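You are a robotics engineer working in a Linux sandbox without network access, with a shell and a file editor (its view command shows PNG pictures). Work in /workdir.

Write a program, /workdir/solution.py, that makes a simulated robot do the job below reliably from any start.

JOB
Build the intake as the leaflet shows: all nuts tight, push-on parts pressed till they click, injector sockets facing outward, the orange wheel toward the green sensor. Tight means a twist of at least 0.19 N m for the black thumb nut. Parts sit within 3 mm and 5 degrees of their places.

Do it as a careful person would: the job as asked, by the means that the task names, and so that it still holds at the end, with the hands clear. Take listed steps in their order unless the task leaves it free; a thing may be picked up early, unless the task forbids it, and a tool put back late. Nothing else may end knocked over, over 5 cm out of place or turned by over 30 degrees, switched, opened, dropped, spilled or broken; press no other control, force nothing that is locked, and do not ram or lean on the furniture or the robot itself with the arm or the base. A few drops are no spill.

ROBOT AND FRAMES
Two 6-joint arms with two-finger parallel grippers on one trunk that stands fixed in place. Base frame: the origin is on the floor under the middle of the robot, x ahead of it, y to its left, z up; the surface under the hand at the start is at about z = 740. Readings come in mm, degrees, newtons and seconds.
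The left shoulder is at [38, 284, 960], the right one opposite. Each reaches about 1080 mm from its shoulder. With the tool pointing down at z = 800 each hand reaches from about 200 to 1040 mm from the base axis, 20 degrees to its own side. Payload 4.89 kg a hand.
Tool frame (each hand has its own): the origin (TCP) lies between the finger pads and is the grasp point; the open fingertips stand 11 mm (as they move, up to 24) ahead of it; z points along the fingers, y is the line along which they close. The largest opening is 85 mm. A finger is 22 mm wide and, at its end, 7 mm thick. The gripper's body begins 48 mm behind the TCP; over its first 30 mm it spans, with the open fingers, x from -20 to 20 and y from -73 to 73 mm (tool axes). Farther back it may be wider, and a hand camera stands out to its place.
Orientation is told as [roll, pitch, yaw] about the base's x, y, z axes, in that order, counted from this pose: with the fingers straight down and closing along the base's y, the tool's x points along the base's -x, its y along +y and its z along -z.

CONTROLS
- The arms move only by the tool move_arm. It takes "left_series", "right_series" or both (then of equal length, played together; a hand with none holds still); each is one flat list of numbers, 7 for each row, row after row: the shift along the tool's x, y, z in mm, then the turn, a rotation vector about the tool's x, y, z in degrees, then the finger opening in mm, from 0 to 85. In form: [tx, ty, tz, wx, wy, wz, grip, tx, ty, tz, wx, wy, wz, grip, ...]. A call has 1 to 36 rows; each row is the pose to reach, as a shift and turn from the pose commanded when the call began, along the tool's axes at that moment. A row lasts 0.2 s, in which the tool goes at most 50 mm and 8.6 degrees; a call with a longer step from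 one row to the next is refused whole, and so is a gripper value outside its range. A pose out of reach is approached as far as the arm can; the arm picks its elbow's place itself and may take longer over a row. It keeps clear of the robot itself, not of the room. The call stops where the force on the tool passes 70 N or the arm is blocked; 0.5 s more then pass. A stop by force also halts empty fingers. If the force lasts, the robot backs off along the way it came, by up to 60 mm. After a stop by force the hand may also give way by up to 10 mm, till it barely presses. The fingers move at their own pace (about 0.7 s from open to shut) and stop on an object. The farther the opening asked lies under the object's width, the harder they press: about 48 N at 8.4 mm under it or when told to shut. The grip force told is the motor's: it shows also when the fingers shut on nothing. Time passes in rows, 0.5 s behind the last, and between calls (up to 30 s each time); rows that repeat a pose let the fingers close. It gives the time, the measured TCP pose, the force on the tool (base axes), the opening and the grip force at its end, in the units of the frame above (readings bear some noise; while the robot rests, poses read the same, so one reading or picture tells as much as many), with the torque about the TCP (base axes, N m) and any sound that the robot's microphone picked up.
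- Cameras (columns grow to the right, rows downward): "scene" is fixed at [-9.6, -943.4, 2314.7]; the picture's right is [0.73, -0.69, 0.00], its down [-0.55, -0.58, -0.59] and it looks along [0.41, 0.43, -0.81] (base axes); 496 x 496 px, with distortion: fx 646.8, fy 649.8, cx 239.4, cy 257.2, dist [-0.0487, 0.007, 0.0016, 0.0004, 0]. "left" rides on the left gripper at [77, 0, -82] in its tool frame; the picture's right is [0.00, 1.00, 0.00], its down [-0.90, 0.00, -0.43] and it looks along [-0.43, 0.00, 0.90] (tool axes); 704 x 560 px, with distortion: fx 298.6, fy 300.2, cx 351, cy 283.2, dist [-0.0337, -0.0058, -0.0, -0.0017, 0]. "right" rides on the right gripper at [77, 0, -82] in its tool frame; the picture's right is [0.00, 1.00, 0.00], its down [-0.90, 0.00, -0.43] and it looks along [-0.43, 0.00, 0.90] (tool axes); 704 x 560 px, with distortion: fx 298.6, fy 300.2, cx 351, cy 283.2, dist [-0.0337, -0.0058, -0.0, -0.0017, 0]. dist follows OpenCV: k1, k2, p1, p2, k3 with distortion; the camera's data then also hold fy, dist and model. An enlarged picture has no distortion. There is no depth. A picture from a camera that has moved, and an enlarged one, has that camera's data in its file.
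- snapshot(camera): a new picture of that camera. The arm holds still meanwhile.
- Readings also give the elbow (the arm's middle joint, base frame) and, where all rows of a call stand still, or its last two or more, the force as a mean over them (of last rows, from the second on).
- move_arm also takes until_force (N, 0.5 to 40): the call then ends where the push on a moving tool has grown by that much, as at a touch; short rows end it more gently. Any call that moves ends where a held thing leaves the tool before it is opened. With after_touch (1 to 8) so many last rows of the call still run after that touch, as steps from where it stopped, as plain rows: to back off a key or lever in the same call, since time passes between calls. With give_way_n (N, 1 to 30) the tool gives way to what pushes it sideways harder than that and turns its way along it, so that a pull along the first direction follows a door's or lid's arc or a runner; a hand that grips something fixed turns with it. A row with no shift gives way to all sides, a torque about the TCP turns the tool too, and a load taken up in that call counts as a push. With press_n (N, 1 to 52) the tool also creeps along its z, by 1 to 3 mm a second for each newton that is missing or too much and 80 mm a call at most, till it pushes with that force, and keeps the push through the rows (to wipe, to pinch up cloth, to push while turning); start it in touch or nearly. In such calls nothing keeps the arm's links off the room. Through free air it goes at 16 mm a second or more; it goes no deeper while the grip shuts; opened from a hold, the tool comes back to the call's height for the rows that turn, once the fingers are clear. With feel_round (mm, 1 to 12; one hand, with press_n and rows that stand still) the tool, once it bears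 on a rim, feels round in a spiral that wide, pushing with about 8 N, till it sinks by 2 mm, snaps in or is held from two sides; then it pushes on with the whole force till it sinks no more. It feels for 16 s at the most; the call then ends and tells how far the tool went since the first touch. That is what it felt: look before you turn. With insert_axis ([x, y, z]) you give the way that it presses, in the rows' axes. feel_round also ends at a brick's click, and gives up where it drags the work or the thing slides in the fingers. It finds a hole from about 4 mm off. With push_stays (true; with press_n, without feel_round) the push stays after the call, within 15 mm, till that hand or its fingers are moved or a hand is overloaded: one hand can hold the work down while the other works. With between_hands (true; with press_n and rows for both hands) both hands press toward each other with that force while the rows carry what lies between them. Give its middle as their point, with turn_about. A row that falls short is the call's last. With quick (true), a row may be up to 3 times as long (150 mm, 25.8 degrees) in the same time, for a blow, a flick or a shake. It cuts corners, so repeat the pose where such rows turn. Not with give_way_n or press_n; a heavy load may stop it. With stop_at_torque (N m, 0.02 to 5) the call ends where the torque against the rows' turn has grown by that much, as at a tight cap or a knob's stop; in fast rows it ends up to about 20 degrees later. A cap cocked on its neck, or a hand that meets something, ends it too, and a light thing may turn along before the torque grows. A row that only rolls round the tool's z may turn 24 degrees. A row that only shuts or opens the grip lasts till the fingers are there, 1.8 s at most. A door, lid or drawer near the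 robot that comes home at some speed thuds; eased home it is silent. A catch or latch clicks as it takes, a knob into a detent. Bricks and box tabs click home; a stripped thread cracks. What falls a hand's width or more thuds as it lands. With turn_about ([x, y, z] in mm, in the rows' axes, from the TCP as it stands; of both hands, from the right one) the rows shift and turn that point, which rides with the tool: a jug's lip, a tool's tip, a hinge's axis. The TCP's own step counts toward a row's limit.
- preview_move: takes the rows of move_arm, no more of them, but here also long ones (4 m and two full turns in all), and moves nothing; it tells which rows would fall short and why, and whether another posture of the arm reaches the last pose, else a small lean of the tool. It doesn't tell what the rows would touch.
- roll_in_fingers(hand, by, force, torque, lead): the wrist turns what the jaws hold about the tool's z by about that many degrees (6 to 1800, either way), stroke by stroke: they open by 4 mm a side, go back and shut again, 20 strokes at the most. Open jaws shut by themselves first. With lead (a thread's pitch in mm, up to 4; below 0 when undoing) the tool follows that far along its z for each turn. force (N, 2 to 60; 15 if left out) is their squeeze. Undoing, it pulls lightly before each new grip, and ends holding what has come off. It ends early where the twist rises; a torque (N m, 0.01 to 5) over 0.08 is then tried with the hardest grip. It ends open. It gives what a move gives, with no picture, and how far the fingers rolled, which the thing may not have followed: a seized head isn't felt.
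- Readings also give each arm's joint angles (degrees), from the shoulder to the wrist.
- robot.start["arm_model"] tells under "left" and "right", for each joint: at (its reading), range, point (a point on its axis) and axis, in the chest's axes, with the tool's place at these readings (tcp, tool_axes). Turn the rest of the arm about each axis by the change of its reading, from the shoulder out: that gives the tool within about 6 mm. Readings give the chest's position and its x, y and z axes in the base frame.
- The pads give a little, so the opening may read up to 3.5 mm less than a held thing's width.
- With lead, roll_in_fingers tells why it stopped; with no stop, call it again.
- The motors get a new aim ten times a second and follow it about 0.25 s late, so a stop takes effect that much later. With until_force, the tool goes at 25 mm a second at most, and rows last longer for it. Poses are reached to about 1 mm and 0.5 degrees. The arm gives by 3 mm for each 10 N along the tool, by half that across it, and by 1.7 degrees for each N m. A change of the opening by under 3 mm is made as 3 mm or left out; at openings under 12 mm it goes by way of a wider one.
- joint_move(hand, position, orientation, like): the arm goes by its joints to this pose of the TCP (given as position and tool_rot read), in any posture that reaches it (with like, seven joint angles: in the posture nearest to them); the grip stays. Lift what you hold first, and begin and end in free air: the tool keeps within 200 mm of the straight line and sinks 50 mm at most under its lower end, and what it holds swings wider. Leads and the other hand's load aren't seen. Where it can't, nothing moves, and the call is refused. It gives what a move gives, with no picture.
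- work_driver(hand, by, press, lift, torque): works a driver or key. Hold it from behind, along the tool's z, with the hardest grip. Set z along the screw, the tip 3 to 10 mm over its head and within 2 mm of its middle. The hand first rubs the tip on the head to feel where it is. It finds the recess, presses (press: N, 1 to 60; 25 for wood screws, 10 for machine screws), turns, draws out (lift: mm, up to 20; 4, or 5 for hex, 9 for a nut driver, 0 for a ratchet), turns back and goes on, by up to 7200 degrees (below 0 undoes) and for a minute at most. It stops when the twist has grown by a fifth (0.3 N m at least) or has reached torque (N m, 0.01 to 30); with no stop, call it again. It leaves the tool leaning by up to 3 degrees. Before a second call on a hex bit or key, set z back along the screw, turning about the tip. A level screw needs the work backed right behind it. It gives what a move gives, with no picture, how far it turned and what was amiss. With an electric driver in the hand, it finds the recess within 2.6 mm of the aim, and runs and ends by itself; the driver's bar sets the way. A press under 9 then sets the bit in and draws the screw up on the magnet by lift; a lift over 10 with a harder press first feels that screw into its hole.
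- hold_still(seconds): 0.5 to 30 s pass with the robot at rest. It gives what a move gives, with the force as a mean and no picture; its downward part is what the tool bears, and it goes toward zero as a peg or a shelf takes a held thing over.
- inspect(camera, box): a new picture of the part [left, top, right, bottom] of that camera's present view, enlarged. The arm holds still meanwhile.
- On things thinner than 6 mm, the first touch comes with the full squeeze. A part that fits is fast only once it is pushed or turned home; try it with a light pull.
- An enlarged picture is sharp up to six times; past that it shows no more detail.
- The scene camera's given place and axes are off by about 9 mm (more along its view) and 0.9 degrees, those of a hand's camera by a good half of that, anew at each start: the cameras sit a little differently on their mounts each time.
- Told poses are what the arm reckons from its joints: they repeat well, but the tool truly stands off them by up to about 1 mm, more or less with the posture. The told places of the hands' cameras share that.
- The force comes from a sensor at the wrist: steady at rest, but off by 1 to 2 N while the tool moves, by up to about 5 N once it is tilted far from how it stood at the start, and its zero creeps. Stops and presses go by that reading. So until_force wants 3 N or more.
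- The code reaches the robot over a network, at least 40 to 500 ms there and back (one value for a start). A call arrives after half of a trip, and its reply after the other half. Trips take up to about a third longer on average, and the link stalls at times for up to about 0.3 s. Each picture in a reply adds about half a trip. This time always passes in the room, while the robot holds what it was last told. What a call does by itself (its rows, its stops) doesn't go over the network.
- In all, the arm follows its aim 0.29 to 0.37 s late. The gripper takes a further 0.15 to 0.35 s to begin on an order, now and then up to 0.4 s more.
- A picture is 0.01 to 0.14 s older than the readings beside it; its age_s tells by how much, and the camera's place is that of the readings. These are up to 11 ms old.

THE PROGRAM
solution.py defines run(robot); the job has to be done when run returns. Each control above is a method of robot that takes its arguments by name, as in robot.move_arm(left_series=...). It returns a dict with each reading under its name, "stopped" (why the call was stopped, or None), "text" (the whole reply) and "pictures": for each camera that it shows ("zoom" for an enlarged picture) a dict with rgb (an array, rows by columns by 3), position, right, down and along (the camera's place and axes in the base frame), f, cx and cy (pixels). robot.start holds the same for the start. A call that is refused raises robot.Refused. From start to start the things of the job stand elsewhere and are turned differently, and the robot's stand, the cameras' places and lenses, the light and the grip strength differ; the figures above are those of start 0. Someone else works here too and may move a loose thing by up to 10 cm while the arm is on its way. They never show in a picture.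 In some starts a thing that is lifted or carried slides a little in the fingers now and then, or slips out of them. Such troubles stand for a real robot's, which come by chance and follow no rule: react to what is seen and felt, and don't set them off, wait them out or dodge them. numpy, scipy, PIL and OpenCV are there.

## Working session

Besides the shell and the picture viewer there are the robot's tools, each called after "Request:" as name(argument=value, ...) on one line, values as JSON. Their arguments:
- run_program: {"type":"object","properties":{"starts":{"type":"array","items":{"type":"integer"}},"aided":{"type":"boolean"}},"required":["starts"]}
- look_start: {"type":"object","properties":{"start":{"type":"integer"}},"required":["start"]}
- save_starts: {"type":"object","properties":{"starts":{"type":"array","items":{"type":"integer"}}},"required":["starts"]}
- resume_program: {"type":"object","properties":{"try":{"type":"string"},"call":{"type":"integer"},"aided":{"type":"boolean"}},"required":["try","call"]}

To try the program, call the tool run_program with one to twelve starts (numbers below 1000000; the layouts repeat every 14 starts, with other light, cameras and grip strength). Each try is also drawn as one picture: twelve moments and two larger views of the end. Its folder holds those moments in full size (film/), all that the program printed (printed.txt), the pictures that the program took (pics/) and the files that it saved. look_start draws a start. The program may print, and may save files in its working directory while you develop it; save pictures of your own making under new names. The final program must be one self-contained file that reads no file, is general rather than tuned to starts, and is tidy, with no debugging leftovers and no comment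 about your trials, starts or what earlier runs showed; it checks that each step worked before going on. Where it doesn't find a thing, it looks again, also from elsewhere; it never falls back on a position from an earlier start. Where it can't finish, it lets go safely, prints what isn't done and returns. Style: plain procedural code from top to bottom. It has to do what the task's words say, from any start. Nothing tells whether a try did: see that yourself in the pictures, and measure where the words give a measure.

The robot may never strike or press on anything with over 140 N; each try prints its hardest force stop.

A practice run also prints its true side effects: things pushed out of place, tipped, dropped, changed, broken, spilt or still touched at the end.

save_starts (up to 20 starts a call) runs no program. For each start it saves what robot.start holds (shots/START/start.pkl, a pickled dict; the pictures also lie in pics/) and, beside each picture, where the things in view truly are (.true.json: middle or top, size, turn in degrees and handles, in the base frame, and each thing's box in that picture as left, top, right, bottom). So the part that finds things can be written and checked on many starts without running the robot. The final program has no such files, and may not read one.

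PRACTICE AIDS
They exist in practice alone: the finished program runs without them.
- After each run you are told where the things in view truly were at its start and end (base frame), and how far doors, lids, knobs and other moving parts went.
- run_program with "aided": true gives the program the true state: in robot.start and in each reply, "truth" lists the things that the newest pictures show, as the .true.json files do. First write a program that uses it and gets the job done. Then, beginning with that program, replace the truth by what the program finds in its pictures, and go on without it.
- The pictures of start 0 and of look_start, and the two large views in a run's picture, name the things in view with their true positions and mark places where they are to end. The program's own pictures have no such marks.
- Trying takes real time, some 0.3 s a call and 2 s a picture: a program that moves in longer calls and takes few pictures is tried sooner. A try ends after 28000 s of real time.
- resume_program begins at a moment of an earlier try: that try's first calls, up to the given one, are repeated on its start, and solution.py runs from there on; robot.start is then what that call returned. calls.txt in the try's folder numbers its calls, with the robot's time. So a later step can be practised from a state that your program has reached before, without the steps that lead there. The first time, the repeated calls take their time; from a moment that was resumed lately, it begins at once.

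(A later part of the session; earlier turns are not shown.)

View /workdir/view/trumpets.png

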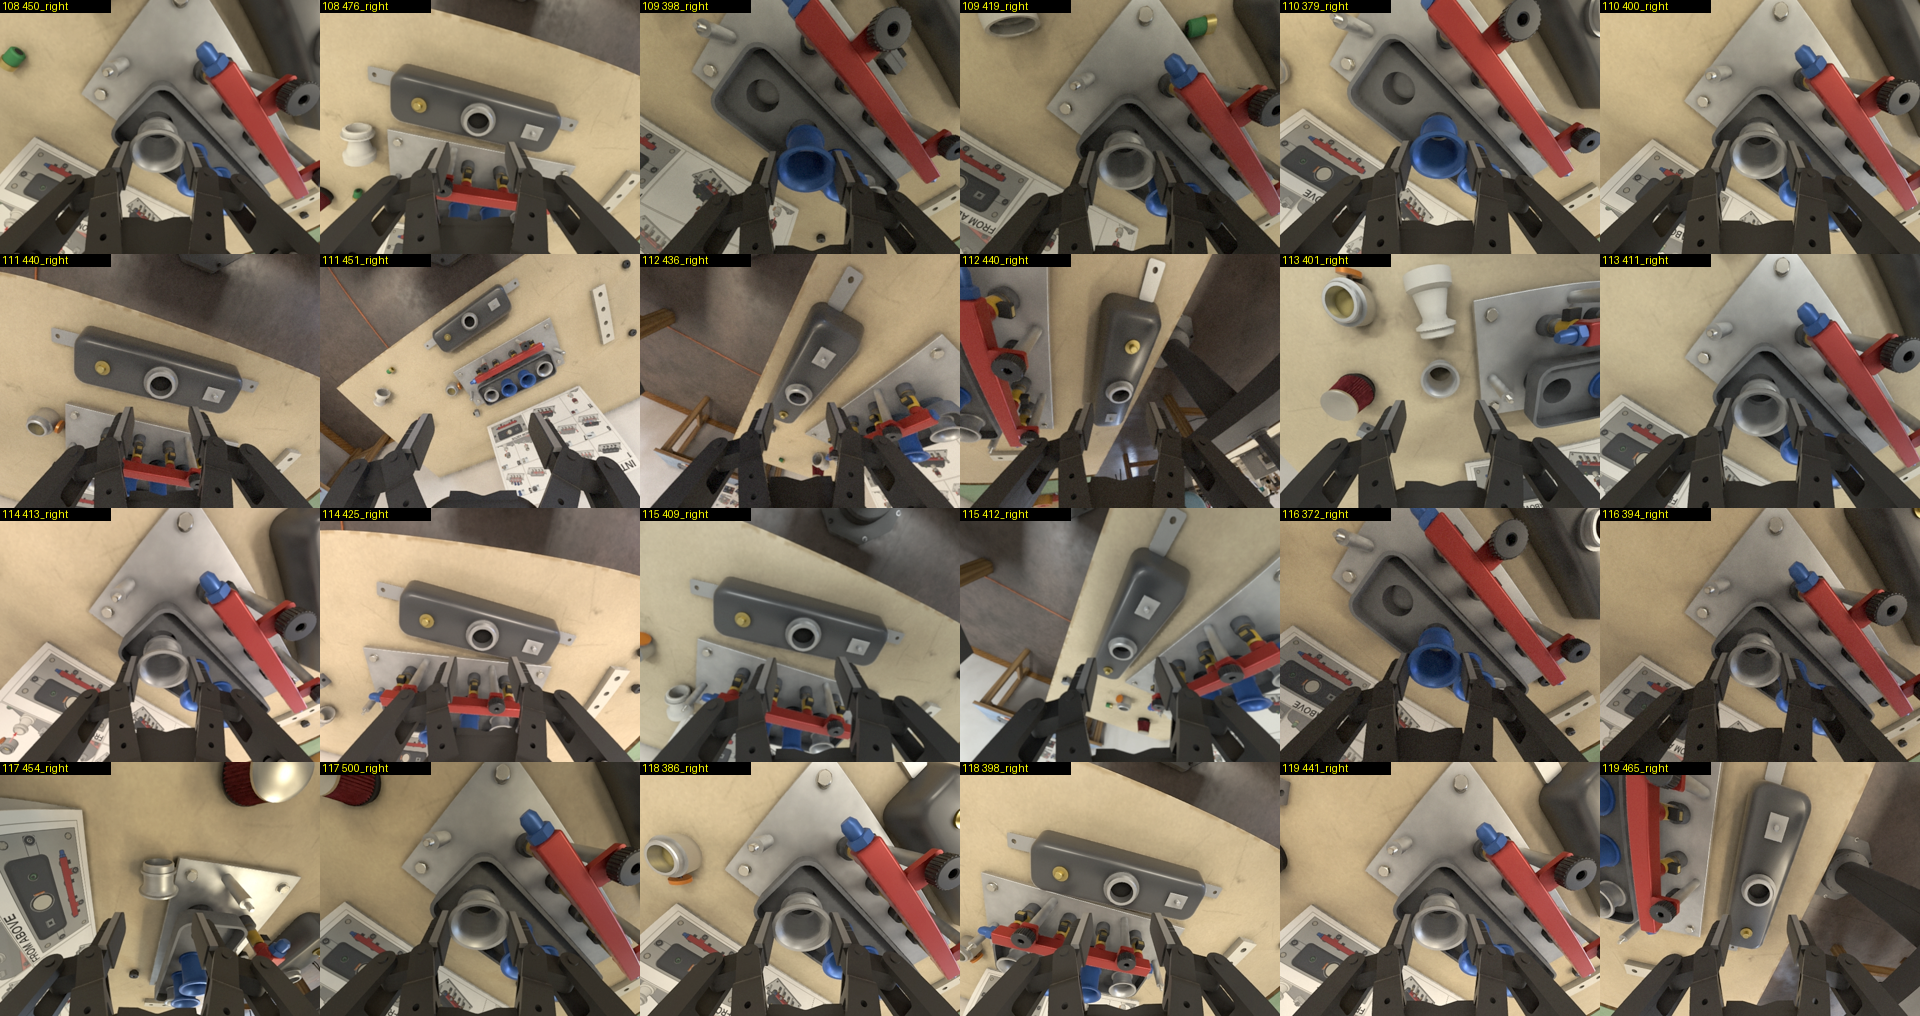

